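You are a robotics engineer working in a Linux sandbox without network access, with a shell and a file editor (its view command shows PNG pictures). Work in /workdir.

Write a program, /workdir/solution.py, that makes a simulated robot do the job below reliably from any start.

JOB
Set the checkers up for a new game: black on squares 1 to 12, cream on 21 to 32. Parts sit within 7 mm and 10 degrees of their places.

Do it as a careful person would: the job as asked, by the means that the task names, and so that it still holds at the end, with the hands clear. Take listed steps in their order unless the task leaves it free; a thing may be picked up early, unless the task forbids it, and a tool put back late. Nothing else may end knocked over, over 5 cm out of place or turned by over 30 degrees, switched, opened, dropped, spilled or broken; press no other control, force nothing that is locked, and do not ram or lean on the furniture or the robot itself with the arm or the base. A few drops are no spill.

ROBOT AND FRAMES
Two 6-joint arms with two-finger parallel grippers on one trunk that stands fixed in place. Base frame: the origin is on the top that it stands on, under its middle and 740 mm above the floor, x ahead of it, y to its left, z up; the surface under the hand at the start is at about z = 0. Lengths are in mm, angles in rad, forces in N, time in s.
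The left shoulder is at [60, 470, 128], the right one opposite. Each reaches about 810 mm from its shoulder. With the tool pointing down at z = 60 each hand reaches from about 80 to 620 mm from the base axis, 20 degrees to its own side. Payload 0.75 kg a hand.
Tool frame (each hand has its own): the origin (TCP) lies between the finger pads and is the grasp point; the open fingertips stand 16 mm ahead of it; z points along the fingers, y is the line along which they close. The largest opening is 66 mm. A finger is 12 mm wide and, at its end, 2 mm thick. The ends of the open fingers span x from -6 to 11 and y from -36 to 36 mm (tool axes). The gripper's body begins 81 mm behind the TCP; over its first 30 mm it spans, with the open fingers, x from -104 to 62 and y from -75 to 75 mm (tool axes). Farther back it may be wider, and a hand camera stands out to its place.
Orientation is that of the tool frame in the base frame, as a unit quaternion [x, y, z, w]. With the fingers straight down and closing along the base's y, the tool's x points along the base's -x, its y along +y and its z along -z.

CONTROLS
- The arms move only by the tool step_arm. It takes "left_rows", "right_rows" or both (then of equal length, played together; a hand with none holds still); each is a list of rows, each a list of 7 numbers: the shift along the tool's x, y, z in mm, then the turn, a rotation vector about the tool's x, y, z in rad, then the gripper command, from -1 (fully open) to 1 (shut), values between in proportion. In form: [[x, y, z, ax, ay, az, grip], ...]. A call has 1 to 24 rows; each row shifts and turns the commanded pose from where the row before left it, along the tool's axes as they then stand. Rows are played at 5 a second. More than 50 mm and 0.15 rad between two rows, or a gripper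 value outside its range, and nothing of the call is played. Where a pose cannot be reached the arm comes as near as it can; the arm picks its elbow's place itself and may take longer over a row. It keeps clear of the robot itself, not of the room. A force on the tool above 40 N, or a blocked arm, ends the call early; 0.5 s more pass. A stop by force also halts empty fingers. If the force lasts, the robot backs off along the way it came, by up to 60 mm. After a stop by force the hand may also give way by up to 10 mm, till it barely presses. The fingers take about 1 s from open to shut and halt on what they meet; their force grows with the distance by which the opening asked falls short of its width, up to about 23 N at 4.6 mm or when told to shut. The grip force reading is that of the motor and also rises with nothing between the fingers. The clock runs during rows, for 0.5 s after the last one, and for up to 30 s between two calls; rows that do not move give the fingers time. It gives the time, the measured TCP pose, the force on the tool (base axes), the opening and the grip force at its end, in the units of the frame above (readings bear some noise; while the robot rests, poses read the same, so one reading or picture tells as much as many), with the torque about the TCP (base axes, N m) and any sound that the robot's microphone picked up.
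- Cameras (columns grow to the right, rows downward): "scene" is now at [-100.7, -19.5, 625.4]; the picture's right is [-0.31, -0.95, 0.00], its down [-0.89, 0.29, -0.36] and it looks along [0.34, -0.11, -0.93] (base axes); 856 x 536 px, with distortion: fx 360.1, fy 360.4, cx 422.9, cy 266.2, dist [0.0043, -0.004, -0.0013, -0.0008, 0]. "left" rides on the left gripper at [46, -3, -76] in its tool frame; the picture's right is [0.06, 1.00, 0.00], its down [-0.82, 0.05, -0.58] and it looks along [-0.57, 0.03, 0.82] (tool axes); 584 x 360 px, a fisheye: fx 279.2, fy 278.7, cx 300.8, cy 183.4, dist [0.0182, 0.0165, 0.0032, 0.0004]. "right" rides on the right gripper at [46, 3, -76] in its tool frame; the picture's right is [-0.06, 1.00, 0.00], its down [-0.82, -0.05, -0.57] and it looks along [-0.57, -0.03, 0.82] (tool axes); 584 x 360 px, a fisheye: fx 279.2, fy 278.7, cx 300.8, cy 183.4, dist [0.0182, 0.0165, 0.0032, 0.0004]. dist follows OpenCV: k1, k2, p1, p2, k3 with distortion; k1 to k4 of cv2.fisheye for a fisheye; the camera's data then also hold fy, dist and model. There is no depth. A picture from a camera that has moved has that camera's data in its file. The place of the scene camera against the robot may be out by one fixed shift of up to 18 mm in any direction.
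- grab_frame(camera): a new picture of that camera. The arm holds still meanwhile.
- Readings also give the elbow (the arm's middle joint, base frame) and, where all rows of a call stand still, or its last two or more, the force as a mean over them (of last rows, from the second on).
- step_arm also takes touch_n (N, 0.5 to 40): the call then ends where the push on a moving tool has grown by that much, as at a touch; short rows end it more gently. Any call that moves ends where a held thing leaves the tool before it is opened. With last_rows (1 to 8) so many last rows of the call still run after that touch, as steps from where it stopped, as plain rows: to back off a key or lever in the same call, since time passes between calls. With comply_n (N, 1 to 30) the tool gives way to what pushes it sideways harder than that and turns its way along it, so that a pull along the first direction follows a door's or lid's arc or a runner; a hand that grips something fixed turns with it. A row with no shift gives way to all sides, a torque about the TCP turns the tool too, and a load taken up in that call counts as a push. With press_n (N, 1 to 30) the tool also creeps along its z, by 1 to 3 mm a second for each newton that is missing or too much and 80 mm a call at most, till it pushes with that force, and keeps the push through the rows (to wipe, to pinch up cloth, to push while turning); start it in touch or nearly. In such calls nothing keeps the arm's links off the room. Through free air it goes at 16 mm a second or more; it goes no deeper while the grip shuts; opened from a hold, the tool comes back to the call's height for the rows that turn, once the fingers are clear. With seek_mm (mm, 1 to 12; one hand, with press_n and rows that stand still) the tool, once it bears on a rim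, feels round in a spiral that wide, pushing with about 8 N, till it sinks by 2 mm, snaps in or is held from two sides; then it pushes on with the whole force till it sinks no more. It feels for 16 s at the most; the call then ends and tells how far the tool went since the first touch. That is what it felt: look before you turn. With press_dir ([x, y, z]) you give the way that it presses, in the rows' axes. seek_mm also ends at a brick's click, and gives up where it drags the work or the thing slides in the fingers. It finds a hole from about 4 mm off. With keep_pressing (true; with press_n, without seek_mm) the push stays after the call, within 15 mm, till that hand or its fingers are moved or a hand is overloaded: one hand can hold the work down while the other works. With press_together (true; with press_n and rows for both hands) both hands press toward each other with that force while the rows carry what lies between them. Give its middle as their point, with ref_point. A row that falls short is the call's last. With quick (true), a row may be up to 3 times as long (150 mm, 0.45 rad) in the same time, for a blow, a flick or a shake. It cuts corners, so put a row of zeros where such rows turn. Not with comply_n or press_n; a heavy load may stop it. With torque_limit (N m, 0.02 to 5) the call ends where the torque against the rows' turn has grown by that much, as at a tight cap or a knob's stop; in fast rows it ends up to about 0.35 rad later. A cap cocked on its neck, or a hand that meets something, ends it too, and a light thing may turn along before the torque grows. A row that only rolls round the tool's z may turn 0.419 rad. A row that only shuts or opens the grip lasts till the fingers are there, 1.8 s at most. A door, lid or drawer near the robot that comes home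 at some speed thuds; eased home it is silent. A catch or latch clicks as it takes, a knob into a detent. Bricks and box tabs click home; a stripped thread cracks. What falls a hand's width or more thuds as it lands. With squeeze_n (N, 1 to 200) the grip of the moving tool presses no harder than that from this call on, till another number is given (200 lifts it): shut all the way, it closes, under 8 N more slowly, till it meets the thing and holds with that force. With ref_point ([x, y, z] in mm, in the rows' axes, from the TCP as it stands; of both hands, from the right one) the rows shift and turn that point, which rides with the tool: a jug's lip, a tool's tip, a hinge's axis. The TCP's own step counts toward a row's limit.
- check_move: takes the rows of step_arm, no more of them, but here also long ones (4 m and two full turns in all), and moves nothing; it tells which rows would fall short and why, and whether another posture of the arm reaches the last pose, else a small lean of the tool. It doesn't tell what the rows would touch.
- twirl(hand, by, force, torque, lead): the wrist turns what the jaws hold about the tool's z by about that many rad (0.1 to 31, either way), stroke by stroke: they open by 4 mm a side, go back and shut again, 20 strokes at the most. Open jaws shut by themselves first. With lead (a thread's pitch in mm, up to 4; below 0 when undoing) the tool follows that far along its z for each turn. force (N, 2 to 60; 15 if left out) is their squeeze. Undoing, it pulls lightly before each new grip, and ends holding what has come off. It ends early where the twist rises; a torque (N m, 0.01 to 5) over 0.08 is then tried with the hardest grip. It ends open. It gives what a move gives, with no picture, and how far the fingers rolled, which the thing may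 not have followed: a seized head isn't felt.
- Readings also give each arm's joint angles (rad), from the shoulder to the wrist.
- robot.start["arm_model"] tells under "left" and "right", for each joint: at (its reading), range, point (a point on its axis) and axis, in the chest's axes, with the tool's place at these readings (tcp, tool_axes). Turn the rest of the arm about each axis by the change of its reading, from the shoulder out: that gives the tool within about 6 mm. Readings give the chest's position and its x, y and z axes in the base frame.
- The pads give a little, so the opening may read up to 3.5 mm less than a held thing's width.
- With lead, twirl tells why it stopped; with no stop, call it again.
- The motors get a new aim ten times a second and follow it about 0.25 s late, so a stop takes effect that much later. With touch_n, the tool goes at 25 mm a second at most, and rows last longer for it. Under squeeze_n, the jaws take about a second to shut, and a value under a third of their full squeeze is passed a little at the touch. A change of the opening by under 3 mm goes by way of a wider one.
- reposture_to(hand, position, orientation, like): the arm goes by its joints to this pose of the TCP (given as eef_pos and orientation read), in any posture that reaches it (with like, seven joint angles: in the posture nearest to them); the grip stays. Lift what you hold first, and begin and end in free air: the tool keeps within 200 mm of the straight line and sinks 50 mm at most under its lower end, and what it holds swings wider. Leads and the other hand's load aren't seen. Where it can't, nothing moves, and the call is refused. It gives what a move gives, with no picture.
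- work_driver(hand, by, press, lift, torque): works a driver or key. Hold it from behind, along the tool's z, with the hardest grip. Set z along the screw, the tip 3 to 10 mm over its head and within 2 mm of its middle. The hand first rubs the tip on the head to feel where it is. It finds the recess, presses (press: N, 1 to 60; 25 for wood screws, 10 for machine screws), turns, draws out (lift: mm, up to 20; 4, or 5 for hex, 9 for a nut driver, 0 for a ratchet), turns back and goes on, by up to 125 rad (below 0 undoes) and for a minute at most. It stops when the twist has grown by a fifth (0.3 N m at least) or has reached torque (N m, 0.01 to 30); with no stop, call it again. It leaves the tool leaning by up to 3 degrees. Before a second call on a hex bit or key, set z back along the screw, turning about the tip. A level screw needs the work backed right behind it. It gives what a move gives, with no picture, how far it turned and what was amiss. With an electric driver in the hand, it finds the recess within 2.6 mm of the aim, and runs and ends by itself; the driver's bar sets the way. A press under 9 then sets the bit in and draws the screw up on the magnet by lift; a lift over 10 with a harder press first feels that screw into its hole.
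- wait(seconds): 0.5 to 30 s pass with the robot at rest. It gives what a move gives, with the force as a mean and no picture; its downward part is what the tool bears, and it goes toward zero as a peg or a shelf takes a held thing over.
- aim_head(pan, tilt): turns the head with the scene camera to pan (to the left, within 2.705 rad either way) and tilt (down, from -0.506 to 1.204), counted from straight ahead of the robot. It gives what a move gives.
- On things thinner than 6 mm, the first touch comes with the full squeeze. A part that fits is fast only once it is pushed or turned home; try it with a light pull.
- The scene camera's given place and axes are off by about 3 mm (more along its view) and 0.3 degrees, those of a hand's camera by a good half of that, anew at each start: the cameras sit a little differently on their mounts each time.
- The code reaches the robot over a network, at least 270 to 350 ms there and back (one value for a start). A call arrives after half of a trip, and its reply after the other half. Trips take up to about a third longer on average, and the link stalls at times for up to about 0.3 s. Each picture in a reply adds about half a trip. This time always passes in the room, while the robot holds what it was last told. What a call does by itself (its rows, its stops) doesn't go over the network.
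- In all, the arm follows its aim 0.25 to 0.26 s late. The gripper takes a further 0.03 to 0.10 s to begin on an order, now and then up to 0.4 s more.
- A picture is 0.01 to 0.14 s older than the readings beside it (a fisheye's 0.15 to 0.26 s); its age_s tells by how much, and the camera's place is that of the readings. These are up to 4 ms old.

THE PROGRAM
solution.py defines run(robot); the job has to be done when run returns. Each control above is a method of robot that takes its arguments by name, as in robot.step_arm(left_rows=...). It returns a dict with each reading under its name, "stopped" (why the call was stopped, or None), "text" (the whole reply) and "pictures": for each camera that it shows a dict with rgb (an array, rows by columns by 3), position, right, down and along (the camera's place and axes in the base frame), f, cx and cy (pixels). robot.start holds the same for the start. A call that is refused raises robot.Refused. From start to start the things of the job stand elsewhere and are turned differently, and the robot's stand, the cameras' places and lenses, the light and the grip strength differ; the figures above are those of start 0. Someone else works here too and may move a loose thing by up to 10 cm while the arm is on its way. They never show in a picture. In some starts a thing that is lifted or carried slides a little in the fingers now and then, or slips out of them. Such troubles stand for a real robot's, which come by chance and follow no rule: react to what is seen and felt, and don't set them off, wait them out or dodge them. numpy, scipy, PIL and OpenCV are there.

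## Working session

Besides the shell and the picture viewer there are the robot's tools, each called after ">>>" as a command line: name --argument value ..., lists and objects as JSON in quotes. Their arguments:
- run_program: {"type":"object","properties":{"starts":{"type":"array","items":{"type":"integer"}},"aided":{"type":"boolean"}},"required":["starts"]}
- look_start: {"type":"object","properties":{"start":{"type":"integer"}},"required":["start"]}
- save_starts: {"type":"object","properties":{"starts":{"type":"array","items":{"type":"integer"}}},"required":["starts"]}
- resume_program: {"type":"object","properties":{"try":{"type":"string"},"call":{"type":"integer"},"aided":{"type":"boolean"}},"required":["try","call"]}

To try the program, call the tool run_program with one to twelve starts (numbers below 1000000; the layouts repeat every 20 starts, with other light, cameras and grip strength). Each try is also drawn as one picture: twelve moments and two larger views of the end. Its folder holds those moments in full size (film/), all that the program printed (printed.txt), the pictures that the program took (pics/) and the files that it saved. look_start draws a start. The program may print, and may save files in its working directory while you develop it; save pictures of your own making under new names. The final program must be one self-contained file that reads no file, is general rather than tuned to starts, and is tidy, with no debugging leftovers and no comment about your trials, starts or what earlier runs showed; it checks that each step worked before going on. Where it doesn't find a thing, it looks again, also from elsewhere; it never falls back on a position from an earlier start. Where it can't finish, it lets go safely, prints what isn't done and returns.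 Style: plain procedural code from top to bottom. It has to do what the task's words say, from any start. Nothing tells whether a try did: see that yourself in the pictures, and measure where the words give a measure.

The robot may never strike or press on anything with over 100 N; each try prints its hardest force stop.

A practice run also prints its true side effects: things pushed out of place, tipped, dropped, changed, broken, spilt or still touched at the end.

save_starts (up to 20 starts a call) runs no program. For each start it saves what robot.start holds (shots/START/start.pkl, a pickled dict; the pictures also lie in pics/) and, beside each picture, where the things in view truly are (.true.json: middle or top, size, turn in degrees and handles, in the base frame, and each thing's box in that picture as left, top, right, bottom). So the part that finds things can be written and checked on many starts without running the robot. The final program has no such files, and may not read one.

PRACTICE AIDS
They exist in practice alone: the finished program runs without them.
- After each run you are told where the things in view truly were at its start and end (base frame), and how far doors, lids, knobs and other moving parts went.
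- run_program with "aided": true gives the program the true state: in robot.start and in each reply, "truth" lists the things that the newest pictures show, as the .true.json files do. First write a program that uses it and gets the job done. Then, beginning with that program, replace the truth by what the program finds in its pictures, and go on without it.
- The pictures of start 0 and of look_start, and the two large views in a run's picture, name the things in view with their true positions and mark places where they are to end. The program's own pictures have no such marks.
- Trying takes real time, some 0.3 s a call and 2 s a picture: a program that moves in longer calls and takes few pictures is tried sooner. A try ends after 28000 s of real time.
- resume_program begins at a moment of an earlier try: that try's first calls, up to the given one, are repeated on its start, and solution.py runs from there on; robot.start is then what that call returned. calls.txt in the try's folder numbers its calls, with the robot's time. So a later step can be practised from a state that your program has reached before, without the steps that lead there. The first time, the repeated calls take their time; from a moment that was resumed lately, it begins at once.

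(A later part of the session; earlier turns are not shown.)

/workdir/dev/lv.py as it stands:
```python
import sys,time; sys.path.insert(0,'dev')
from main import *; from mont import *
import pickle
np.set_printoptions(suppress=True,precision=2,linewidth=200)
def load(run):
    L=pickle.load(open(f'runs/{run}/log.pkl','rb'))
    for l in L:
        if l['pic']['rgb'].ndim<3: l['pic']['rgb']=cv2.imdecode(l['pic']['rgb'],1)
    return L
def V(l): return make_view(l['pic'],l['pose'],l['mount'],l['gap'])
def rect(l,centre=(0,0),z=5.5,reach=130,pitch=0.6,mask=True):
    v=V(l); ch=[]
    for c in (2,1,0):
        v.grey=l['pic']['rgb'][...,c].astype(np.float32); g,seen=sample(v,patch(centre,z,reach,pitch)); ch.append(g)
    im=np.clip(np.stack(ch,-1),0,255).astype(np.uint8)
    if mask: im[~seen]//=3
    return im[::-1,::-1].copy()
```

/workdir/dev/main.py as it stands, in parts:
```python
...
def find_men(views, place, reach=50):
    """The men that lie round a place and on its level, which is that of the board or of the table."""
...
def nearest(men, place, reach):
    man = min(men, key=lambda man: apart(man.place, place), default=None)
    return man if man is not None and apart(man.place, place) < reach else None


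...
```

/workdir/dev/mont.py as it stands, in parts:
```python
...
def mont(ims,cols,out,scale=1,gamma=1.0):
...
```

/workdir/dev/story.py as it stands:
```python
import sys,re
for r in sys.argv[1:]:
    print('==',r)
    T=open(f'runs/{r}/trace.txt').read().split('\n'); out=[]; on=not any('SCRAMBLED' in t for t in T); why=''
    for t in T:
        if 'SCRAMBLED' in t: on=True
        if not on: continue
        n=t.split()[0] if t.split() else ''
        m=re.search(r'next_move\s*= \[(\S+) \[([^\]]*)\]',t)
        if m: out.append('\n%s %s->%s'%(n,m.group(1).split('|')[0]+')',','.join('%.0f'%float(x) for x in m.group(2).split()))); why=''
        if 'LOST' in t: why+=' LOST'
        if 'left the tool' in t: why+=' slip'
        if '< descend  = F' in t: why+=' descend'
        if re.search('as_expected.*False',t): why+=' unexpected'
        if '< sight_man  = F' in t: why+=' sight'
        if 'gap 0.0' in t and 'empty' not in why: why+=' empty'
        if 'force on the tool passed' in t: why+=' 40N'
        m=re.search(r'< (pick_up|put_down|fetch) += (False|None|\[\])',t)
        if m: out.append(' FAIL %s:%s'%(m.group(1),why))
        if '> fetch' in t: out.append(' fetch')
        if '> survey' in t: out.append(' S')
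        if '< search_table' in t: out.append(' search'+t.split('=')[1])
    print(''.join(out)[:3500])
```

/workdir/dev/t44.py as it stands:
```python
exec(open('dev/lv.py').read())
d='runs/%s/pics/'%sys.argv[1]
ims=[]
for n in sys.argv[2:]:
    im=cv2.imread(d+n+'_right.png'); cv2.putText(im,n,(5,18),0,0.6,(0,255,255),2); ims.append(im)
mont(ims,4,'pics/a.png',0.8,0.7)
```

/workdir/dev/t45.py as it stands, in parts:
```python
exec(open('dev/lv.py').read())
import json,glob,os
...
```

>>> run_program --starts '[228,227,221]'

```text
start 228: the program ran to its end; ended at 497 s after 377 calls; force stops 0; side effects: none; picture: runs/046_start228/film.png
truly, at the start (base frame, mm): checker middle [351.0, -262.0, 21.0], turned 4.0 degrees; checker middle [351.0, -206.0, 21.0], turned -68.0 degrees; checker middle [352.0, -151.0, 21.0], turned -33.0 degrees; checker middle [351.0, -95.0, 21.0], turned -170.0 degrees; checker middle [323.0, -178.0, 21.0], turned -28.0 degrees; checker middle [323.0, -123.0, 21.0], turned 18.0 degrees; checker middle [324.0, -68.0, 21.0], turned 91.0 degrees; checker middle [156.0, -234.0, 21.0], turned 104.0 degrees; checker middle [157.0, -178.0, 21.0], turned -132.0 degrees; checker middle [158.0, -123.0, 21.0], turned -86.0 degrees; checker middle [158.0, -68.0, 21.0], turned -5.0 degrees; checker middle [184.0, -262.0, 21.0], turned -61.0 degrees; checker middle [184.0, -151.0, 21.0], turned -107.0 degrees; checker middle [212.0, -178.0, 21.0], turned -17.0 degrees; checker middle [214.0, -68.0, 21.0], turned -79.0 degrees; checker middle [270.0, -234.0, 21.0], turned -128.0 degrees
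truly, at the end (base frame, mm): checker middle [351.0, -263.0, 21.0], turned 3.0 degrees; checker middle [352.0, -208.0, 21.0], turned -69.0 degrees; checker middle [354.0, -152.0, 21.0], turned -34.0 degrees; checker middle [355.0, -97.0, 21.0], turned -172.0 degrees; checker middle [326.0, -179.0, 21.0], turned -29.0 degrees; checker middle [327.0, -124.0, 21.0], turned 16.0 degrees; checker middle [329.0, -68.0, 21.0], turned 90.0 degrees; checker middle [157.0, -230.0, 21.0], turned 102.0 degrees; checker middle [160.0, -175.0, 21.0], turned -133.0 degrees; checker middle [162.0, -119.0, 21.0], turned -87.0 degrees; checker middle [163.0, -64.0, 21.0], turned -7.0 degrees; checker middle [184.0, -259.0, 21.0], turned -63.0 degrees; checker middle [187.0, -148.0, 21.0], turned -108.0 degrees; checker middle [215.0, -176.0, 21.0], turned -18.0 degrees; checker middle [219.0, -65.0, 21.0], turned -81.0 degrees; checker middle [295.0, -263.0, 21.0], turned -39.0 degrees
The checkers are set up.
calls 377 surveys 3 picks 9 fails 0 cpu 36

start 227: the program ran to its end; ended at 555 s after 432 calls; force stops 0; side effects: none; picture: runs/046_start227/film.png
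truly, at the start (base frame, mm): checker middle [351.0, -312.0, 21.0], turned 4.0 degrees; checker middle [351.0, -256.0, 21.0], turned -68.0 degrees; checker middle [352.0, -201.0, 21.0], turned -33.0 degrees; checker middle [351.0, -145.0, 21.0], turned -170.0 degrees; checker middle [323.0, -228.0, 21.0], turned -28.0 degrees; checker middle [323.0, -173.0, 21.0], turned 18.0 degrees; checker middle [324.0, -118.0, 21.0], turned 91.0 degrees; checker middle [156.0, -284.0, 21.0], turned 104.0 degrees; checker middle [157.0, -228.0, 21.0], turned -132.0 degrees; checker middle [158.0, -173.0, 21.0], turned -86.0 degrees; checker middle [158.0, -118.0, 21.0], turned -5.0 degrees; checker middle [184.0, -312.0, 21.0], turned -61.0 degrees; checker middle [184.0, -201.0, 21.0], turned -107.0 degrees; checker middle [212.0, -228.0, 21.0], turned -17.0 degrees; checker middle [214.0, -118.0, 21.0], turned -79.0 degrees; checker middle [270.0, -284.0, 21.0], turned -128.0 degrees
truly, at the end (base frame, mm): checker middle [352.0, -320.0, 21.0], turned 4.0 degrees; checker middle [351.0, -265.0, 21.0], turned -68.0 degrees; checker middle [352.0, -209.0, 21.0], turned -33.0 degrees; checker middle [352.0, -154.0, 21.0], turned -170.0 degrees; checker middle [324.0, -237.0, 21.0], turned -28.0 degrees; checker middle [324.0, -182.0, 21.0], turned 18.0 degrees; checker middle [324.0, -126.0, 21.0], turned 91.0 degrees; checker middle [157.0, -293.0, 21.0], turned 104.0 degrees; checker middle [158.0, -237.0, 21.0], turned -132.0 degrees; checker middle [158.0, -182.0, 21.0], turned -85.0 degrees; checker middle [158.0, -126.0, 21.0], turned -5.0 degrees; checker middle [184.0, -320.0, 21.0], turned -61.0 degrees; checker middle [184.0, -209.0, 21.0], turned -107.0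 degrees; checker middle [213.0, -237.0, 21.0], turned -17.0 degrees; checker middle [214.0, -126.0, 21.0], turned -79.0 degrees; checker middle [295.0, -322.0, 21.0], turned -37.0 degrees
The checkers are set up.
calls 432 surveys 4 picks 10 fails 0 cpu 44

start 221: the program ran to its end; ended at 561 s after 439 calls; force stops 0; side effects: none; picture: runs/046_start221/film.png
truly, at the start (base frame, mm): checker middle [351.0, -262.0, 21.0], turned 4.0 degrees; checker middle [351.0, -206.0, 21.0], turned -68.0 degrees; checker middle [351.0, -151.0, 21.0], turned -33.0 degrees; checker middle [351.0, -95.0, 21.0], turned -170.0 degrees; checker middle [323.0, -179.0, 21.0], turned -28.0 degrees; checker middle [323.0, -123.0, 21.0], turned 18.0 degrees; checker middle [324.0, -68.0, 21.0], turned 91.0 degrees; checker middle [156.0, -234.0, 21.0], turned 104.0 degrees; checker middle [157.0, -179.0, 21.0], turned -132.0 degrees; checker middle [158.0, -123.0, 21.0], turned -86.0 degrees; checker middle [158.0, -68.0, 21.0], turned -5.0 degrees; checker middle [184.0, -262.0, 21.0], turned -61.0 degrees; checker middle [184.0, -151.0, 21.0], turned -107.0 degrees; checker middle [212.0, -179.0, 21.0], turned -17.0 degrees; checker middle [214.0, -68.0, 21.0], turned -79.0 degrees; checker middle [270.0, -234.0, 21.0], turned -128.0 degrees
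truly, at the end (base frame, mm): checker middle [348.0, -274.0, 21.0], turned 5.0 degrees; checker middle [347.0, -219.0, 21.0], turned -67.0 degrees; checker middle [348.0, -164.0, 21.0], turned -32.0 degrees; checker middle [347.0, -108.0, 21.0], turned -170.0 degrees; checker middle [320.0, -191.0, 21.0], turned -27.0 degrees; checker middle [319.0, -136.0, 21.0], turned 18.0 degrees; checker middle [319.0, -81.0, 21.0], turned 92.0 degrees; checker middle [153.0, -248.0, 21.0], turned 104.0 degrees; checker middle [154.0, -192.0, 21.0], turned -131.0 degrees; checker middle [154.0, -137.0, 21.0], turned -85.0 degrees; checker middle [153.0, -81.0, 21.0], turned -5.0 degrees; checker middle [180.0, -275.0, 21.0], turned -61.0 degrees; checker middle [180.0, -164.0, 21.0], turned -107.0 degrees; checker middle [209.0, -192.0, 21.0], turned -16.0 degrees; checker middle [210.0, -81.0, 21.0], turned -79.0 degrees; checker middle [291.0, -277.0, 21.0], turned -36.0 degrees
The checkers are set up.
calls 439 surveys 4 picks 10 fails 1 cpu 44
```

```bash
cd /workdir && python dev/verify.py 046; python dev/story.py 046_start227 | cut -c1-220 | tail -30; echo; python dev/story.py 046_start221 | cut -c1-220 | tail -40; python dev/t44.py 044_start221 335 362 365 371 384 411 414 419 424 433 439 448
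```

```text
046_start221 views 8 men 24 wrong [] max from print 3.4, from lattice 2.3 min face 0.31 board moved 14 mm 0.3 deg surveys 4
046_start227 views 8 men 24 wrong [] max from print 3.6, from lattice 5.0 min face 0.27 board moved 9 mm 0.1 deg surveys 4
046_start228 views 8 men 24 wrong [] max from print 3.4, from lattice 2.5 min face 0.24 board moved 2 mm -1.4 deg surveys 3
== 046_start227
 S
35 c(-13.9,17.1,0)->-42,43,0
35 c(-13.9,17.1,0)->-42,43,0
65 b(12.9,41.1,0)->42,15,0
92 b(15.3,99.6,0)->42,71,0
123 b(15.8,-66.4,0)->42,-96,0
151 c(-11.6,72.3,0)->-69,71,0
181 b(12.9,-13.8,0)->70,-68,0
212 c(42.8,-38.5,0)->-69,-40,0
241 b(-40.9,-66.8,0)->42,-40,0
272 c(35.3,-189.4,-18)->-42,-68,0 S
304 b(53.7,20.7,0)->42,15,0
304 b(53.7,20.7,0)->42,15,0
336 c(33.2,-180.6,-18)->-42,-68,0 S
366 c(34.3,-180.8,-18)->-42,-68,0
366 c(34.3,-180.8,-18)->-42,-68,0 S

== 046_start221
 S
44 c(-13.8,16.7,0)->-42,43,0
44 c(-13.8,16.7,0)->-42,43,0
75 b(13.1,41.1,0)->42,15,0
107 b(15.9,-66.6,0)->42,-96,0
137 b(15.2,99.7,0)->42,71,0
169 c(-11.6,71.9,0)->-69,71,0
202 b(12.8,-14.1,0)->70,-68,0
233 c(42.6,-38.8,0)->-69,-40,0
263 b(-40.8,-66.9,0)->42,-40,0
294 c(6.4,-181.9,-18)->-42,-68,0 S
326 X(-41.1,-75.7,0)->-50,-170,-18
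326 X(-41.1,-75.7,0)->-50,-170,-18 FAIL pick_up: S
372 c(10.0,-168.6,-18)->-42,-68,0
372 c(10.0,-168.6,-18)->-42,-68,0 S
```

View /workdir/pics/a.png

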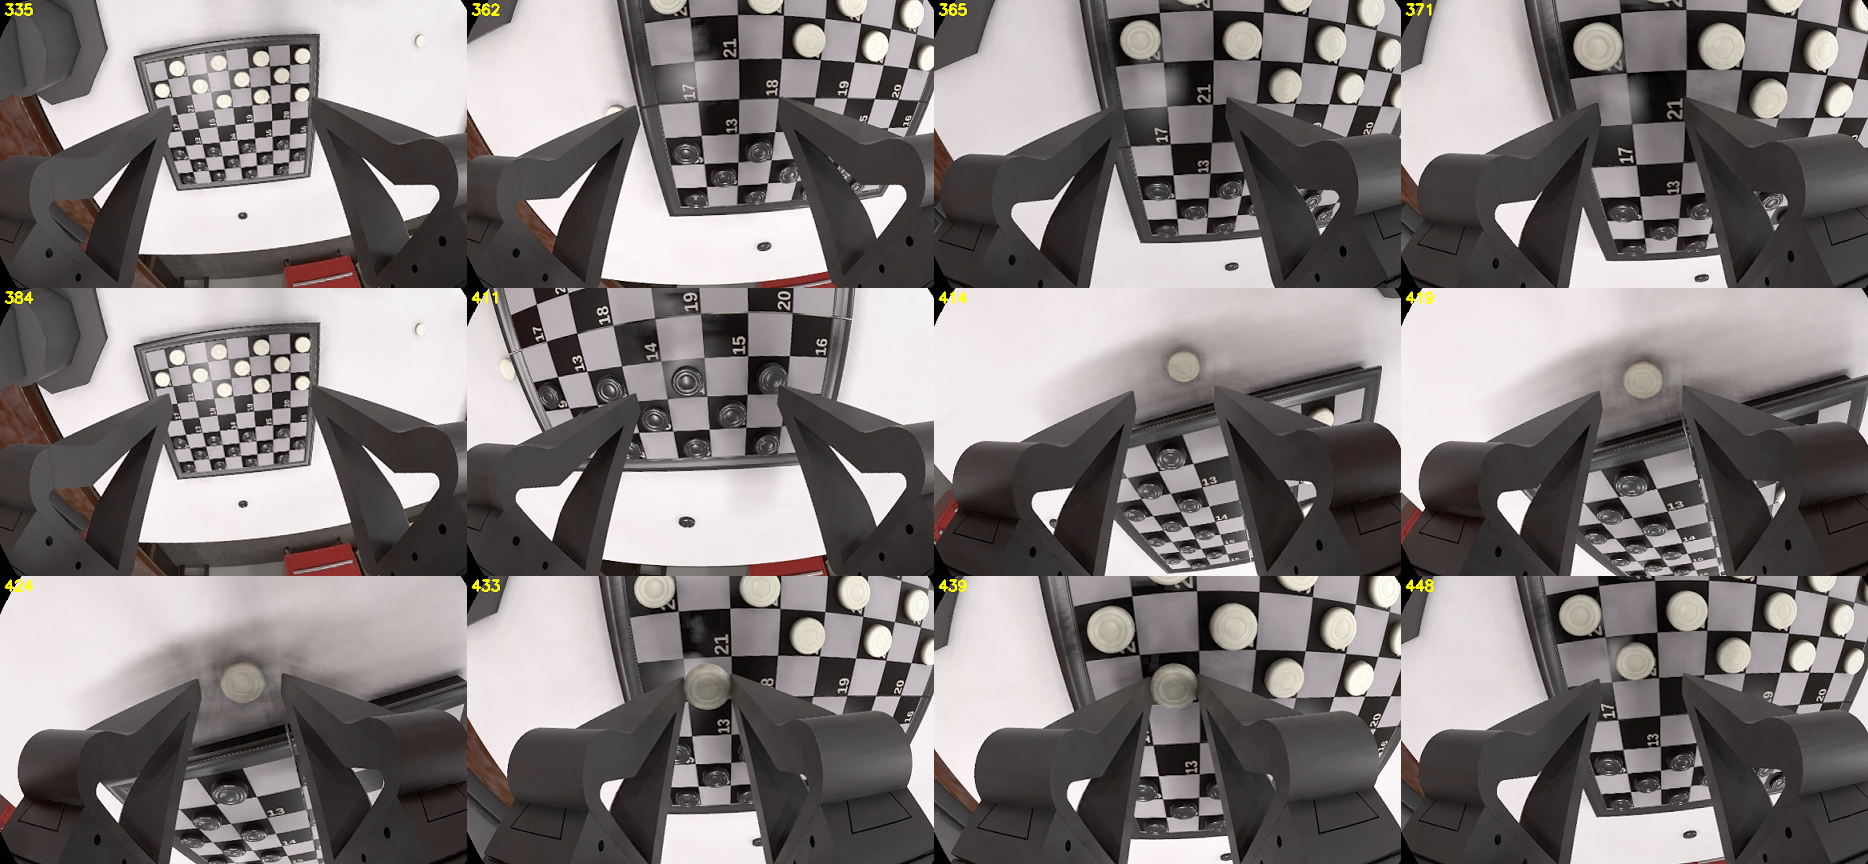

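```bash
cd /workdir && awk '$1>=76 && $1<=93' runs/046_start227/trace.txt | cut -c1-200; grep -n "find_men" runs/046_start227/trace.txt | awk '$2>=92 && $2<=305' | grep -oE "^[0-9]+: *[0-9]+|b\((4|5)[0-9]\.[0-9],(1|2)[0-9]\.[0-9],0\|[0-9.,]+\)" | tr '\n' ' '
```

```text
 76   drive [0. 0. 0.] -> at [13.3 40.   2.5] tip 2.4 lag [ 2.3 -4.  -3.1] tilt [ 0.7 -0.6] gap 20.6 push 0.7 
 77   drive [ 3.   4.3 20.2] -> at [14.7 44.6 18.6] tip 18.0 lag [ 0.7 -3.6 -7.3] tilt [1.8 1.8] gap 20.6 push -2.3 
 78   drive [0.  0.  6.2] -> at [13.1 42.6 22.6] tip 22.1 lag [-0.9 -5.6 -9.4] tilt [1.7 1.6] gap 20.6 push -5.1 
 78 < pick_up  = True
 78 > put_down  [41.7 15.4  0. ]
 79    choose_yaw  [41.7 15.4  0. ] = 0.00
 80   drive [ 47.7 -32.9   0. ] -> at [60.5 12.2 30. ] tip 29.9 lag [-1.2 -3.2 -2. ] tilt [-0.  -0.3] gap 20.6 push -0.3 
 81   look #16  n 102 at [58.8 11.8 30.4] tip 30.3 dshift [-1.8 -0.7  0.4] twist [-0.2 -2.   0.3]
 81   find_men [41.7 15.4  0. ] = [c(42.3,-34.9,0|0.29,0.19)]
 81    as_expected [c(42.3,-34.9,0|0.29,0.19)] [41.7 15.4  0. ] = True
 81    held_offset  view [0. 0. 0.] = [-0.8  0.  -0. ]
 82   drive [-19.    0.6  -0.4] -> at [43.3 12.1 27.7] tip 27.5 lag [ 2.3 -3.2 -4.3] tilt [-0.3 -1.1] gap 20.6 push -1.6 
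 82   > descend  [40.9 15.3  0. ] 8.50 0.00
 83     drive [ -2.3   3.2 -13.3] -> at [41.8 16.5 20.3] tip 20.2 lag [ 3.2 -2.   1.6] tilt [ 0.7 -0.2] gap 20.6 push 3.4 
 84     drive [-0.9 -1.2 -8.2] -> at [39.5 15.1 12.1] tip 12.0 lag [ 1.8 -2.3  1.5] tilt [ 0.7 -0.2] gap 20.6 push 3.2 
 85     drive [ 1.4  0.3 -2.4] -> at [39.8 15.4  8. ] tip 7.9 lag [ 0.6 -2.2 -0.1] tilt [ 0.4 -0.4] gap 20.6 push 1.7 
 85   < descend  = True
 86   look #17  n 100 at [39.5 15.8  7.8] tip 7.6 dshift [-0.1  0.6 -0.1] twist [-0.1 -2.1  0.4]
 86    held_offset  view [-0.8  0.  -0. ] = [-0.6 -0.1 -0. ]
 86   > descend  [41.1 15.5  0. ] 2.83 0.00
 87     drive [ 1.6 -0.3 -3.4] -> at [40.2 15.   3.3] tip 3.1 lag [-0.5 -2.9 -1.3] tilt [ 0.2 -0.6] gap 20.6 push 1.3 
 87   < descend  = True
 88   drive [0.6 0.6 3. ] -> at [40.6 14.3  3.2] tip 3.0 lag [-0.7 -4.2 -4.4] tilt [ 0.2 -0.7] gap 20.6 push -1.0 
 89   drive [0. 0. 0.] -> at [40.8 14.8  3.4] tip 3.2 lag [-0.5 -3.8 -4.2] tilt [ 0.2 -0.6] gap 37.4 push -0.4 
 90   drive [ 3.4  3.8 20.1] -> at [43.7 17.6 18.3] tip 17.7 lag [-0.9 -4.8 -9.5] tilt [1.8 1.2] gap 37.4 push -3.7 
 91   drive [0.  0.  4.3] -> at [43.7 17.4 22.3] tip 21.7 lag [-0.9 -4.9 -9.7] tilt [2.  1.4] gap 37.4 push -3.7 
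 91   > sight_man  b(41.7,15.4,0|0.57,0.40)
 92     look #18  n 126 at [43.8 17.7 22.9] tip 22.2 dshift [-0.1 -0.3  0.3] twist [-0.1 -2.2  0.3]
 92     find_men [41.7 15.4  0. ] = [b(12.9,-13.1,0|0.70,0.46) b(40.7,14.1,0|0.61,0.42) b(91.9,16.8,0|0.25,0.17)]
 92      as_expected [b(12.9,-13.1,0|0.70,0.46) b(40.7,14.1,0|0.61,0.42) b(91.9,16.8,0|0.25,0.17)] [40.7 14.1  0. ] = True
 92   < sight_man  = True
 92 < put_down  = True
 92  next_move  = [b(15.3,99.6,0|0.58,0.40) [41.7 70.9  0. ]]
 92 > pick_up  b(15.3,99.6,0|0.58,0.40)
 93    choose_yaw  [15.3 99.6  0. ] = -1.57
142: 92 b(40.7,14.1,0|0.61,0.42) 152: 95 
```

```bash
cd /workdir && awk '$1>=244 && $1<=320' runs/046_start227/trace.txt | grep -v "descend" | cut -c1-260 | grep -v "^2[789][0-9] *drive" | head -90
```

```text
244     look #44  n 177 at [-41.5 -73.5  31.2] tip 30.9 dshift [ 0.1 -1.3 -0.7] twist [-0.1 -2.   0.3]
244     find_men [-40.9 -66.8   0. ] = [c(-70.2,-93.6,0|0.82,0.53) c(-69.8,-40.7,0|0.78,0.51) b(-41.5,-67.3,0|0.63,0.43)]
244      as_expected [c(-70.2,-93.6,0|0.82,0.53) c(-69.8,-40.7,0|0.78,0.51) b(-41.5,-67.3,0|0.63,0.43)] [-41.5 -67.3   0. ] = True
244   < sight_man  = True
245     drive [ -0.    6.2 -15.7] -> at [-38.3 -65.3  18.2] tip 17.9 lag [ 2.5 -3.4  2.6] tilt [ 0.6 -0.5] gap 38.6 push 1.9 
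246     drive [-3.2 -2.  -6.6] -> at [-40.9 -66.5  11.8] tip 11.7 lag [ 3.2 -2.6  2.8] tilt [ 0.8 -0.3] gap 38.6 push 3.2 
247     drive [-0.7 -0.8 -2.2] -> at [-42.4 -66.8   9.7] tip 9.6 lag [ 2.4 -2.1  3. ] tilt [ 0.8 -0.3] gap 38.6 push 3.3 
248     drive [ 0.8 -0.5 -1.1] -> at [-42.2 -66.4   8.4] tip 8.3 lag [ 1.8 -1.2  2.7] tilt [ 0.8 -0.3] gap 38.6 push 2.6 
248   > sight_man  b(-41.5,-67.3,0|0.61,0.43)
249     look #45  n 162 at [-42.3 -66.    8.6] tip 8.5 dshift [-0.3  0.   0.4] twist [ 0.  -1.9  0.4]
249     find_men [-41.5 -67.3   0. ] = [c(-70.1,-93.5,0|0.78,0.46) c(-69.9,-40.6,0|0.75,0.50) b(-41.5,-67.1,0|0.61,0.40)]
249      as_expected [c(-70.1,-93.5,0|0.78,0.46) c(-69.9,-40.6,0|0.75,0.50) b(-41.5,-67.1,0|0.61,0.40)] [-41.5 -67.1   0. ] = True
249   < sight_man  = True
250     drive [ 0.8 -1.  -4. ] -> at [-41.2 -67.5   4.9] tip 4.7 lag [ 2.2 -1.3  2.8] tilt [ 0.7 -0.3] gap 38.6 push 3.4 
251     drive [ 0.   0.  -1.5] -> at [-40.9 -67.4   3.7] tip 3.5 lag [ 2.5 -1.2  3.1] tilt [ 0.7 -0.3] gap 38.6 push 3.5 
252     drive [ 0.   0.  -0.7] -> at [-41.  -67.5   3.3] tip 3.1 lag [ 2.4 -1.3  3.4] tilt [ 0.7 -0.3] gap 38.6 push 3.1 
253   drive [1.  1.1 3. ] -> at [-41.3 -67.8   2.6] tip 2.4 lag [ 1.1 -2.7 -0.3] tilt [ 0.7 -0.3] gap 38.6 push -0.8 
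254   drive [0. 0. 0.] -> at [-41.4 -67.8   2.5] tip 2.5 lag [ 1.1 -2.7 -0.4] tilt [0.6 0.1] gap 20.1 push -0.2 
255   drive [ 5.7  6.4 20.4] -> at [-35.6 -62.4  22.5] tip 21.5 lag [ 1.3 -3.6 -0.8] tilt [3.9 3.7] gap 20.1 push -1.9 
256   drive [0.  0.  8.7] -> at [-37.7 -64.7  26.9] tip 26.0 lag [-0.8 -5.9 -5.1] tilt [3.5 3.5] gap 20.1 push -4.3 
256 < pick_up  = True
256 > put_down  [ 41.7 -40.1   0. ]
257    choose_yaw  [ 41.7 -40.1   0. ] = 0.00
258   drive [98.6 18.5  0. ] -> at [ 57.8 -43.7  29.3] tip 29.3 lag [-3.9 -3.5 -2.7] tilt [ 0.2 -0.3] gap 20.1 push -1.1 
259   look #46  n 95 at [ 55.  -53.1  29.7] tip 29.5 dshift [-3.4 -9.2  0.1] twist [-0.4 -2.2  0.7]
259   find_men [ 41.7 -40.1   0. ] = []
259    as_expected [] [ 41.7 -40.1   0. ] = True
259    held_offset  view [0. 0. 0.] = [-0.1  0.1 -0. ]
260   drive [-16.7   9.   -0.1] -> at [ 41.7 -43.2  27.9] tip 27.7 lag [ 0.1 -2.9 -4.1] tilt [-0.1 -1.1] gap 20.1 push -3.2 
261     drive [ -0.1   2.9 -13.4] -> at [ 44.  -40.6  21.9] tip 21.8 lag [ 2.6 -3.3  3.3] tilt [ 0.7 -0.2] gap 20.1 push 3.1 
262     drive [-2.4  0.4 -9.3] -> at [ 40.8 -40.1  11.7] tip 11.6 lag [ 1.8 -3.2  2.4] tilt [ 0.7 -0.2] gap 20.1 push 2.7 
263     drive [ 0.8 -0.1 -2.2] -> at [ 40.8 -40.1   9.3] tip 9.2 lag [ 1.  -3.1  2.2] tilt [ 0.6 -0.2] gap 20.1 push 3.3 
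264     drive [ 0.8 -0.1 -0.7] -> at [ 40.7 -40.2   7.6] tip 7.5 lag [ 0.1 -3.1  1.3] tilt [ 0.5 -0.3] gap 20.1 push 1.7 
265   look #47  n 97 at [ 40.7 -39.7   7.7] tip 7.6 dshift [0.  0.2 0.3] twist [-0.3 -2.2  0.8]
265    held_offset  view [-0.1  0.1 -0. ] = [ 0.   0.1 -0. ]
266     drive [ 1.  -0.5 -3.3] -> at [ 41.8 -39.8   5.3] tip 5.2 lag [ 0.2 -2.4  2. ] tilt [ 0.5 -0.2] gap 20.1 push 2.4 
267     drive [ 0.   0.  -1.7] -> at [ 42.  -39.4   3.3] tip 3.2 lag [ 0.4 -2.   1.7] tilt [ 0.5 -0.2] gap 20.1 push 1.8 
268   drive [0.8 0.7 3. ] -> at [ 41.1 -40.2   3.3] tip 3.2 lag [-1.3 -3.5 -1.3] tilt [ 0.3 -0.4] gap 20.1 push -0.8 
269   drive [0. 0. 0.] -> at [ 41.6 -40.5   3.5] tip 3.3 lag [-0.8 -3.8 -1.1] tilt [ 0.3 -0.5] gap 38.4 push -1.0 
271   > sight_man  b(41.7,-40.1,0|0.61,0.40)
272     look #48  n 123 at [ 45.4 -36.8  25.6] tip 24.9 dshift [ 0.4 -0.1  0.4] twist [-0.4 -2.3  0.8]
272     find_men [ 41.7 -40.1   0. ] = [b(42.0,-40.4,0|0.66,0.46) b(91.9,-38.6,0|0.32,0.20)]
272      as_expected [b(42.0,-40.4,0|0.66,0.46) b(91.9,-38.6,0|0.32,0.20)] [ 42.  -40.4   0. ] = True
272   < sight_man  = True
272 < put_down  = True
272  next_move  = [c(35.3,-189.4,-18|0.84,0.60) [-41.5 -67.9   0. ]]
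275  find_board  = True
275 > survey 
278   look #49  n 332 at [-97.1   8.6 197.8] tip 197.3 dshift [ 3.5 12.9 -0.4] twist [ 0.5 -2.   0.2]
281   look #50  n 260 at [-75.   54.3  86.5] tip 86.1 dshift [-1.1 -0.3 -0.5] twist [ 0.5 -1.9  0.7]
284   look #51  n 238 at [-18.3  52.1  82.8] tip 82.0 dshift [ 0.4 -0.5 -0.3] twist [ 0.1 -1.9  0.7]
287   look #52  n 183 at [34.  53.1 85.2] tip 84.6 dshift [-0.6 -0.7  0.5] twist [ 0.  -2.2  0.7]
290   look #53  n 120 at [88.9 52.7 83.1] tip 82.4 dshift [ 0.2 -0.4 -0.3] twist [-0.3 -2.   0.6]
293   look #54  n 106 at [ 88.4 -55.6  78.6] tip 77.7 dshift [ 0.  -1.2  0.5] twist [-0.7 -2.2  0.7]
296   look #55  n 160 at [ 37.1 -57.8  80.9] tip 80.4 dshift [-0.5  0.1 -0.2] twist [-0.6 -2.4  0.7]
299   look #56  n 214 at [-15.8 -56.3  83.2] tip 83.1 dshift [ 1.2  0.1 -0.5] twist [-0.1 -2.1  0.7]
301   drive [-56.2  -0.1   0.5] -> at [-73.5 -55.5  84.7] tip 84.5 lag [ 1.5 -0.6 -0.3] tilt [ 0.  -0.4] gap 66.0 push -0.3 
302   look #57  n 250 at [-73.  -54.2  85. ] tip 84.9 dshift [0.3 1.2 0.1] twist [ 0.1 -2.   0.8]
302   find_men [0. 0. 0.] = [c(-97.4,-66.1,0|0.82,0.58) c(-95.8,44.8,0|0.82,0.54) c(-96.3,-10.6,0|0.81,0.54) c(-70.2,-93.7,0|0.81,0.55) c(-96.2,100.2,0|0.80,0.54) c(-41.6,39.4,0|0.80,0.51) c(-41.4,-10.8,0|0.79,0.54) c(-39.8,100.1,0|0.79,0.49) c(-69.9,17.1,0|0.
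302    find_on_edge 1 = []
302   > inspect  b(40.4,70.2,0|0.50,0.22)
303     drive [135.  124.1 -40.1] -> at [57.8 68.7 43.6] tip 43.2 lag [-2.6 -1.5 -1.4] tilt [ 0.  -0.7] gap 66.0 push -0.9 
304     look #58  n 143 at [57.1 69.8 43.9] tip 43.4 dshift [-1.7 -0.1  0.1] twist [-0.  -2.1  0.8]
304     find_men [40.4 70.2  0. ] = [b(68.6,45.0,0|0.65,0.51) b(40.7,70.3,0|0.63,0.42) b(69.1,99.7,0|0.53,0.24) b(53.4,22.0,0|0.40,0.39)]
304   < inspect  = [c(-97.4,-66.1,0|0.82,0.58) c(-95.8,44.8,0|0.82,0.54) c(-96.3,-10.6,0|0.81,0.54) c(-70.2,-93.7,0|0.81,0.55) c(-96.2,100.2,0|0.80,0.54) c(-41.6,39.4,0|0.80,0.51) c(-41.4,-10.8,0|0.79,0.54) c(-39.8,100.1,0|0.79,0.49) c(-69.9,17.1,0|0.78,0.50) 
304   find_men [  0.   0. -18.] = [c(33.2,-180.6,-18|0.85,0.61) c(98.2,178.4,-18|0.84,0.57)]
304   bare 170,-100 170,-50 170,0 170,50 170,100 50,170 0,170 -50,170 -100,170
304 < survey  = [c(-97.4,-66.1,0|0.82,0.58) c(-95.8,44.8,0|0.82,0.54) c(-96.3,-10.6,0|0.81,0.54) c(-70.2,-93.7,0|0.81,0.55) c(-96.2,100.2,0|0.80,0.54) c(-41.6,39.4,0|0.80,0.51) c(-41.4,-10.8,0|0.79,0.54) c(-39.8,100.1,0|0.79,0.49) c(-69.9,17.1,0|0.78,0.50) c(-
304  whats_left {1: array([ 97.1, -95.7,   0. ]), 2: array([ 97.1, -40.2,   0. ]), 3: array([97.1, 15.3,  0. ]), 4: array([97.1, 70.8,  0. ]), 5: array([ 69.3, -67.9,   0. ]), 6: array([ 69.3, -12.4,   0. ]), 7: array([69.3, 43.1,  0. ]), 8: array([69.3, 98.6,
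304  next_move  = [b(53.7,20.7,0|0.67,0.39) [41.6 15.3  0. ]]
304  next_move  = [b(53.7,20.7,0|0.67,0.39) [41.6 15.3  0. ]]
304 > pick_up  b(53.7,20.7,0|0.67,0.39)
305    choose_yaw  [53.7 20.7  0. ] = 1.31
306   drive [ -4.9 -49.3 -13.1] -> at [53.8 17.6 26.5] tip 26.3 lag [ 0.1 -3.1 -5.5] tilt [-0.5 -1.3] gap 39.3 push -2.1 
306   > sight_man  b(53.7,20.7,0|0.67,0.39)
307     look #59  n 140 at [53.6 18.6 26.6] tip 26.3 dshift [0.4 0.2 0. ] twist [-0.  -2.1  0.9]
307     find_men [53.7 20.7  0. ] = [b(69.5,43.4,0|0.68,0.36) b(54.2,20.2,0|0.65,0.45) b(69.1,-11.6,0|0.61,0.39)]
307      as_expected [b(69.5,43.4,0|0.68,0.36) b(54.2,20.2,0|0.65,0.45) b(69.1,-11.6,0|0.61,0.39)] [54.2 20.2  0. ] = True
307   < sight_man  = True
308     drive [  0.6   1.6 -12.5] -> at [56.7 21.2 23. ] tip 22.9 lag [ 2.  -1.4  3.5] tilt [ 0.2 -0.4] gap 37.8 push 3.3 
309     drive [ -2.5  -1.  -10.1] -> at [54.7 19.3 11.9] tip 11.7 lag [ 2.5 -2.2  2.4] tilt [ 0.3 -0.4] gap 37.8 push 3.1 
310     drive [-0.5  0.9 -2.3] -> at [54.7 19.3  9.4] tip 9.3 lag [ 3.  -3.2  2.2] tilt [ 0.2 -0.4] gap 37.8 push 2.8 
311     drive [-0.5  0.9 -0.8] -> at [54.8 19.3  8.6] tip 8.5 lag [ 3.6 -4.   2.2] tilt [ 0.1 -0.5] gap 37.8 push 2.2 
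311   > sight_man  b(54.2,20.2,0|0.67,0.45)
312     look #60  n 121 at [54.2 19.8  8.5] tip 8.5 dshift [-0.3  0.   0.3] twist [ 0. -2.  1.]
312     find_men [54.2 20.2  0. ] = [b(54.0,20.2,0|0.67,0.41) b(69.2,43.1,0|0.67,0.35) b(69.0,-11.5,0|0.57,0.40)]
312      as_expected [b(54.0,20.2,0|0.67,0.41) b(69.2,43.1,0|0.67,0.35) b(69.0,-11.5,0|0.57,0.40)] [54.  20.2  0. ] = True
312   < sight_man  = True
313     drive [-0.2  0.4 -4. ] -> at [53.8 20.7  4.6] tip 4.4 lag [ 3.  -3.   1.8] tilt [ 0.4 -0.2] gap 37.8 push 3.3 
314     drive [ 0.   0.  -1.5] -> at [53.8 20.7  3.6] tip 3.4 lag [ 3.  -3.   2.3] tilt [ 0.4 -0.2] gap 37.8 push 2.8 
```

```bash
cd /workdir && cat > dev/t46.py <<'E'
exec(open('dev/lv.py').read())
L=load('046_start227'); ims=[]
for i,l in enumerate(L):
    if 17<=i<=52:
        v=V(l); m=nearest(find_men([v],np.array([45,17,0.]),30),(45,17),18)
        im=rect(l,(42,15),5.5,40,0.4); cv2.putText(im,'%d c%d'%(i,l['call']),(3,14),0,0.45,(0,255,255),1); ims.append(im)
        print(i,l['call'],None if m is None else m.place,end=' | ')
mont(ims,9,'pics/a.png',1,0.6)
E
python dev/t46.py
```

```text
17 86 None | 18 92 [40.88 14.28  0.  ] | 19 95 [41.61 15.61  0.  ] | 20 100 [41.47 15.94  0.  ] | 21 109 [41.45 15.18  0.  ] | 22 115 None | 23 123 [40.59 15.42  0.  ] | 24 126 None | 25 130 None | 26 139 [41.1 14.6  0. ] | 27 144 [41.32 14.43  0.  ] | 28 151 [40.87 14.76  0.  ] | 29 154 None | 30 158 None | 31 168 None | 32 174 None | 33 181 None | 34 184 None | 35 189 None | 36 199 [54.58 19.87  0.  ] | 37 205 [53.91 20.49  0.  ] | 38 212 [54. 20.  0.] | 39 215 None | 40 219 None | 41 228 None | 42 234 None | 43 241 None | 44 244 None | 45 249 None | 46 259 [53.77 20.15  0.  ] | 47 265 None | 48 272 None | 49 278 None | 50 281 [53.3  20.52  0.  ] | 51 284 [53.94 20.73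  0.  ] | 52 287 [53.18 20.98  0.  ] | 
```

View /workdir/pics/a.png

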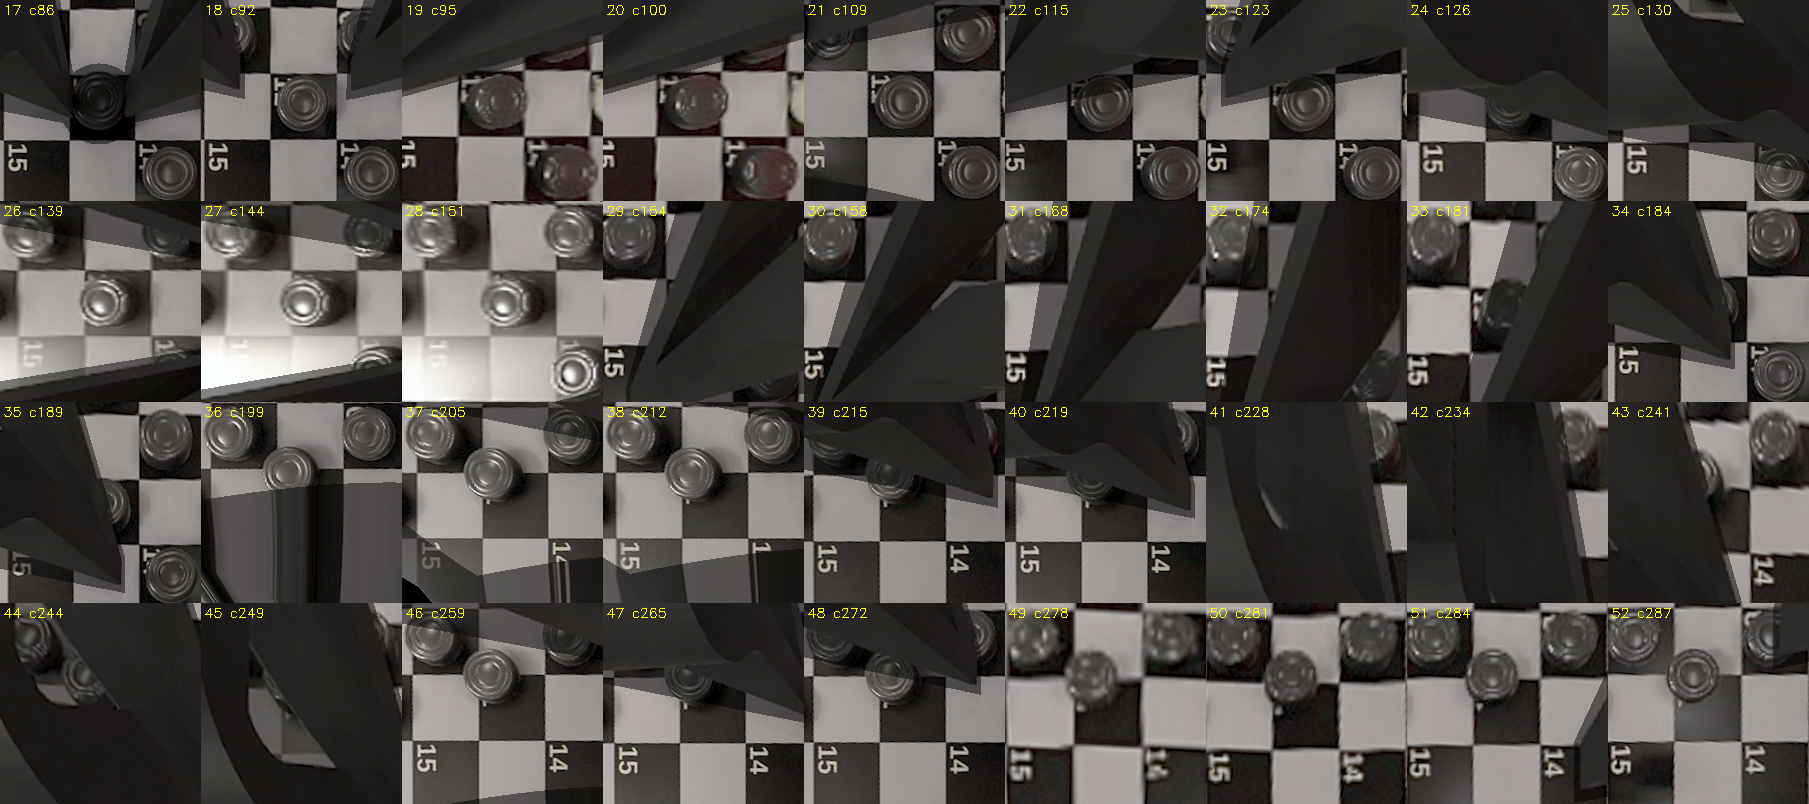

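```bash
cd /workdir && awk '$1>=181 && $1<=200' runs/046_start227/trace.txt | grep -v "descend" | cut -c1-200
```

```text
181     look #33  n 169 at [-68.9  71.9  22.2] tip 21.5 dshift [0.2 0.4 0.2] twist [ 0.5 -1.8  1.1]
181     find_men [-69.3  70.9   0. ] = [c(-95.9,44.9,0|0.82,0.52) c(-96.0,100.0,0|0.79,0.48) c(-70.2,70.7,0|0.75,0.52)]
181      as_expected [c(-95.9,44.9,0|0.82,0.52) c(-96.0,100.0,0|0.79,0.48) c(-70.2,70.7,0|0.75,0.52)] [-70.2  70.7   0. ] = True
181   < sight_man  = True
181 < put_down  = True
181  next_move  = [b(12.9,-13.8,0|0.55,0.31) [ 69.5 -67.9   0. ]]
181 > pick_up  b(12.9,-13.8,0|0.55,0.31)
182    choose_yaw  [ 12.9 -13.8   0. ] = 0.00
183   drive [ 82.1 -91.5  -0.2] -> at [ 14.2 -14.3  26.2] tip 26.0 lag [ 1.3 -0.5 -5.8] tilt [ 0.1 -0.6] gap 38.5 push -1.9 
183   > sight_man  b(12.9,-13.8,0|0.55,0.31)
184     look #34  n 141 at [ 15.8 -15.8  26.2] tip 25.8 dshift [ 1.4 -1.8 -0.1] twist [-0.1 -1.8  1.2]
184     find_men [ 12.9 -13.8   0. ] = [b(13.1,-14.0,0|0.65,0.39)]
184      as_expected [b(13.1,-14.0,0|0.65,0.39)] [ 13.1 -14.    0. ] = True
184   < sight_man  = True
185     drive [ -2.7   1.8 -12.1] -> at [ 13.8 -16.7  19.5] tip 19.3 lag [ 2.3 -3.  -0.3] tilt [ 0.6 -0.6] gap 38.5 push 1.8 
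186     drive [-0.7  2.7 -7.5] -> at [ 13.7 -13.9  14.1] tip 13.9 lag [ 2.9 -2.9  1.9] tilt [ 0.7 -0.4] gap 38.5 push 2.9 
187     drive [-0.7 -0.1 -3.8] -> at [ 12.8 -13.5  10.2] tip 10.0 lag [ 2.7 -2.4  1.8] tilt [ 0.7 -0.4] gap 38.5 push 3.6 
188     drive [ 0.2 -0.5 -1.5] -> at [ 13.1 -13.4   8.6] tip 8.4 lag [ 2.8 -1.9  1.7] tilt [ 0.7 -0.4] gap 38.5 push 2.9 
188   > sight_man  b(13.1,-14.0,0|0.55,0.39)
189     look #35  n 131 at [ 13.  -13.1   8.6] tip 8.4 dshift [-0.1  0.   0.5] twist [-0.  -1.8  1.2]
189     find_men [ 13.1 -14.    0. ] = [b(12.9,-13.8,0|0.60,0.38) b(63.3,-10.8,0|0.23,0.18)]
189      as_expected [b(12.9,-13.8,0|0.60,0.38) b(63.3,-10.8,0|0.23,0.18)] [ 12.9 -13.8   0. ] = True
189   < sight_man  = True
190     drive [-0.2 -0.7 -3.9] -> at [ 12.2 -14.2   5.4] tip 5.2 lag [ 2.2 -2.   1.9] tilt [ 0.6 -0.2] gap 38.5 push 3.7 
191     drive [ 0.   0.  -1.7] -> at [ 12.5 -14.    3.7] tip 3.5 lag [ 2.5 -1.8  1.9] tilt [ 0.6 -0.2] gap 38.5 push 2.5 
192     drive [ 0.   0.  -0.7] -> at [ 12.3 -13.8   2.7] tip 2.5 lag [ 2.3 -1.6  1.7] tilt [ 0.6 -0.2] gap 38.5 push 2.9 
193   drive [0.6 0.8 3. ] -> at [ 12.3 -13.7   2.4] tip 2.3 lag [ 1.6 -2.2 -1.6] tilt [ 0.6 -0.1] gap 38.5 push 1.2 
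194   drive [0. 0. 0.] -> at [ 10.9 -14.    1.8] tip 1.7 lag [ 0.1 -2.5 -2.2] tilt [ 0.4 -0.2] gap 20.3 push 0.4 
195   drive [ 3.8  4.5 20.2] -> at [ 13.9 -10.4  18.9] tip 18.3 lag [-0.6 -3.4 -5.3] tilt [2.3 2.1] gap 20.3 push -3.5 
196   drive [0.  0.  7.8] -> at [ 11.8 -12.4  24.3] tip 23.8 lag [-2.7 -5.5 -7.7] tilt [2.  1.8] gap 20.3 push -4.2 
196 < pick_up  = True
196 > put_down  [ 69.5 -67.9   0. ]
197    choose_yaw  [ 69.5 -67.9   0. ] = 0.00
198   drive [ 74.8 -61.    0. ] -> at [ 88.8 -69.2  31.9] tip 31.9 lag [-0.6 -1.4 -0.1] tilt [-0.1 -0.1] gap 20.3 push -0.7 
199   look #36  n 90 at [ 95.5 -51.   32.3] tip 32.1 dshift [ 6.2 18.1  0.3] twist [-0.7 -2.  -0.1]
199   find_men [ 69.5 -67.9   0. ] = [b(96.2,-93.4,0|0.48,0.38)]
199    as_expected [b(96.2,-93.4,0|0.48,0.38)] [ 69.5 -67.9   0. ] = True
199    held_offset  view [0. 0. 0.] = [-1.3 -0.1 -0. ]
200   drive [-27.5 -18.   -0.3] -> at [ 69.3 -67.9  29.5] tip 29.2 lag [ 1.1 -0.2 -2.5] tilt [-0.5 -0.9] gap 20.3 push -1.5 
```

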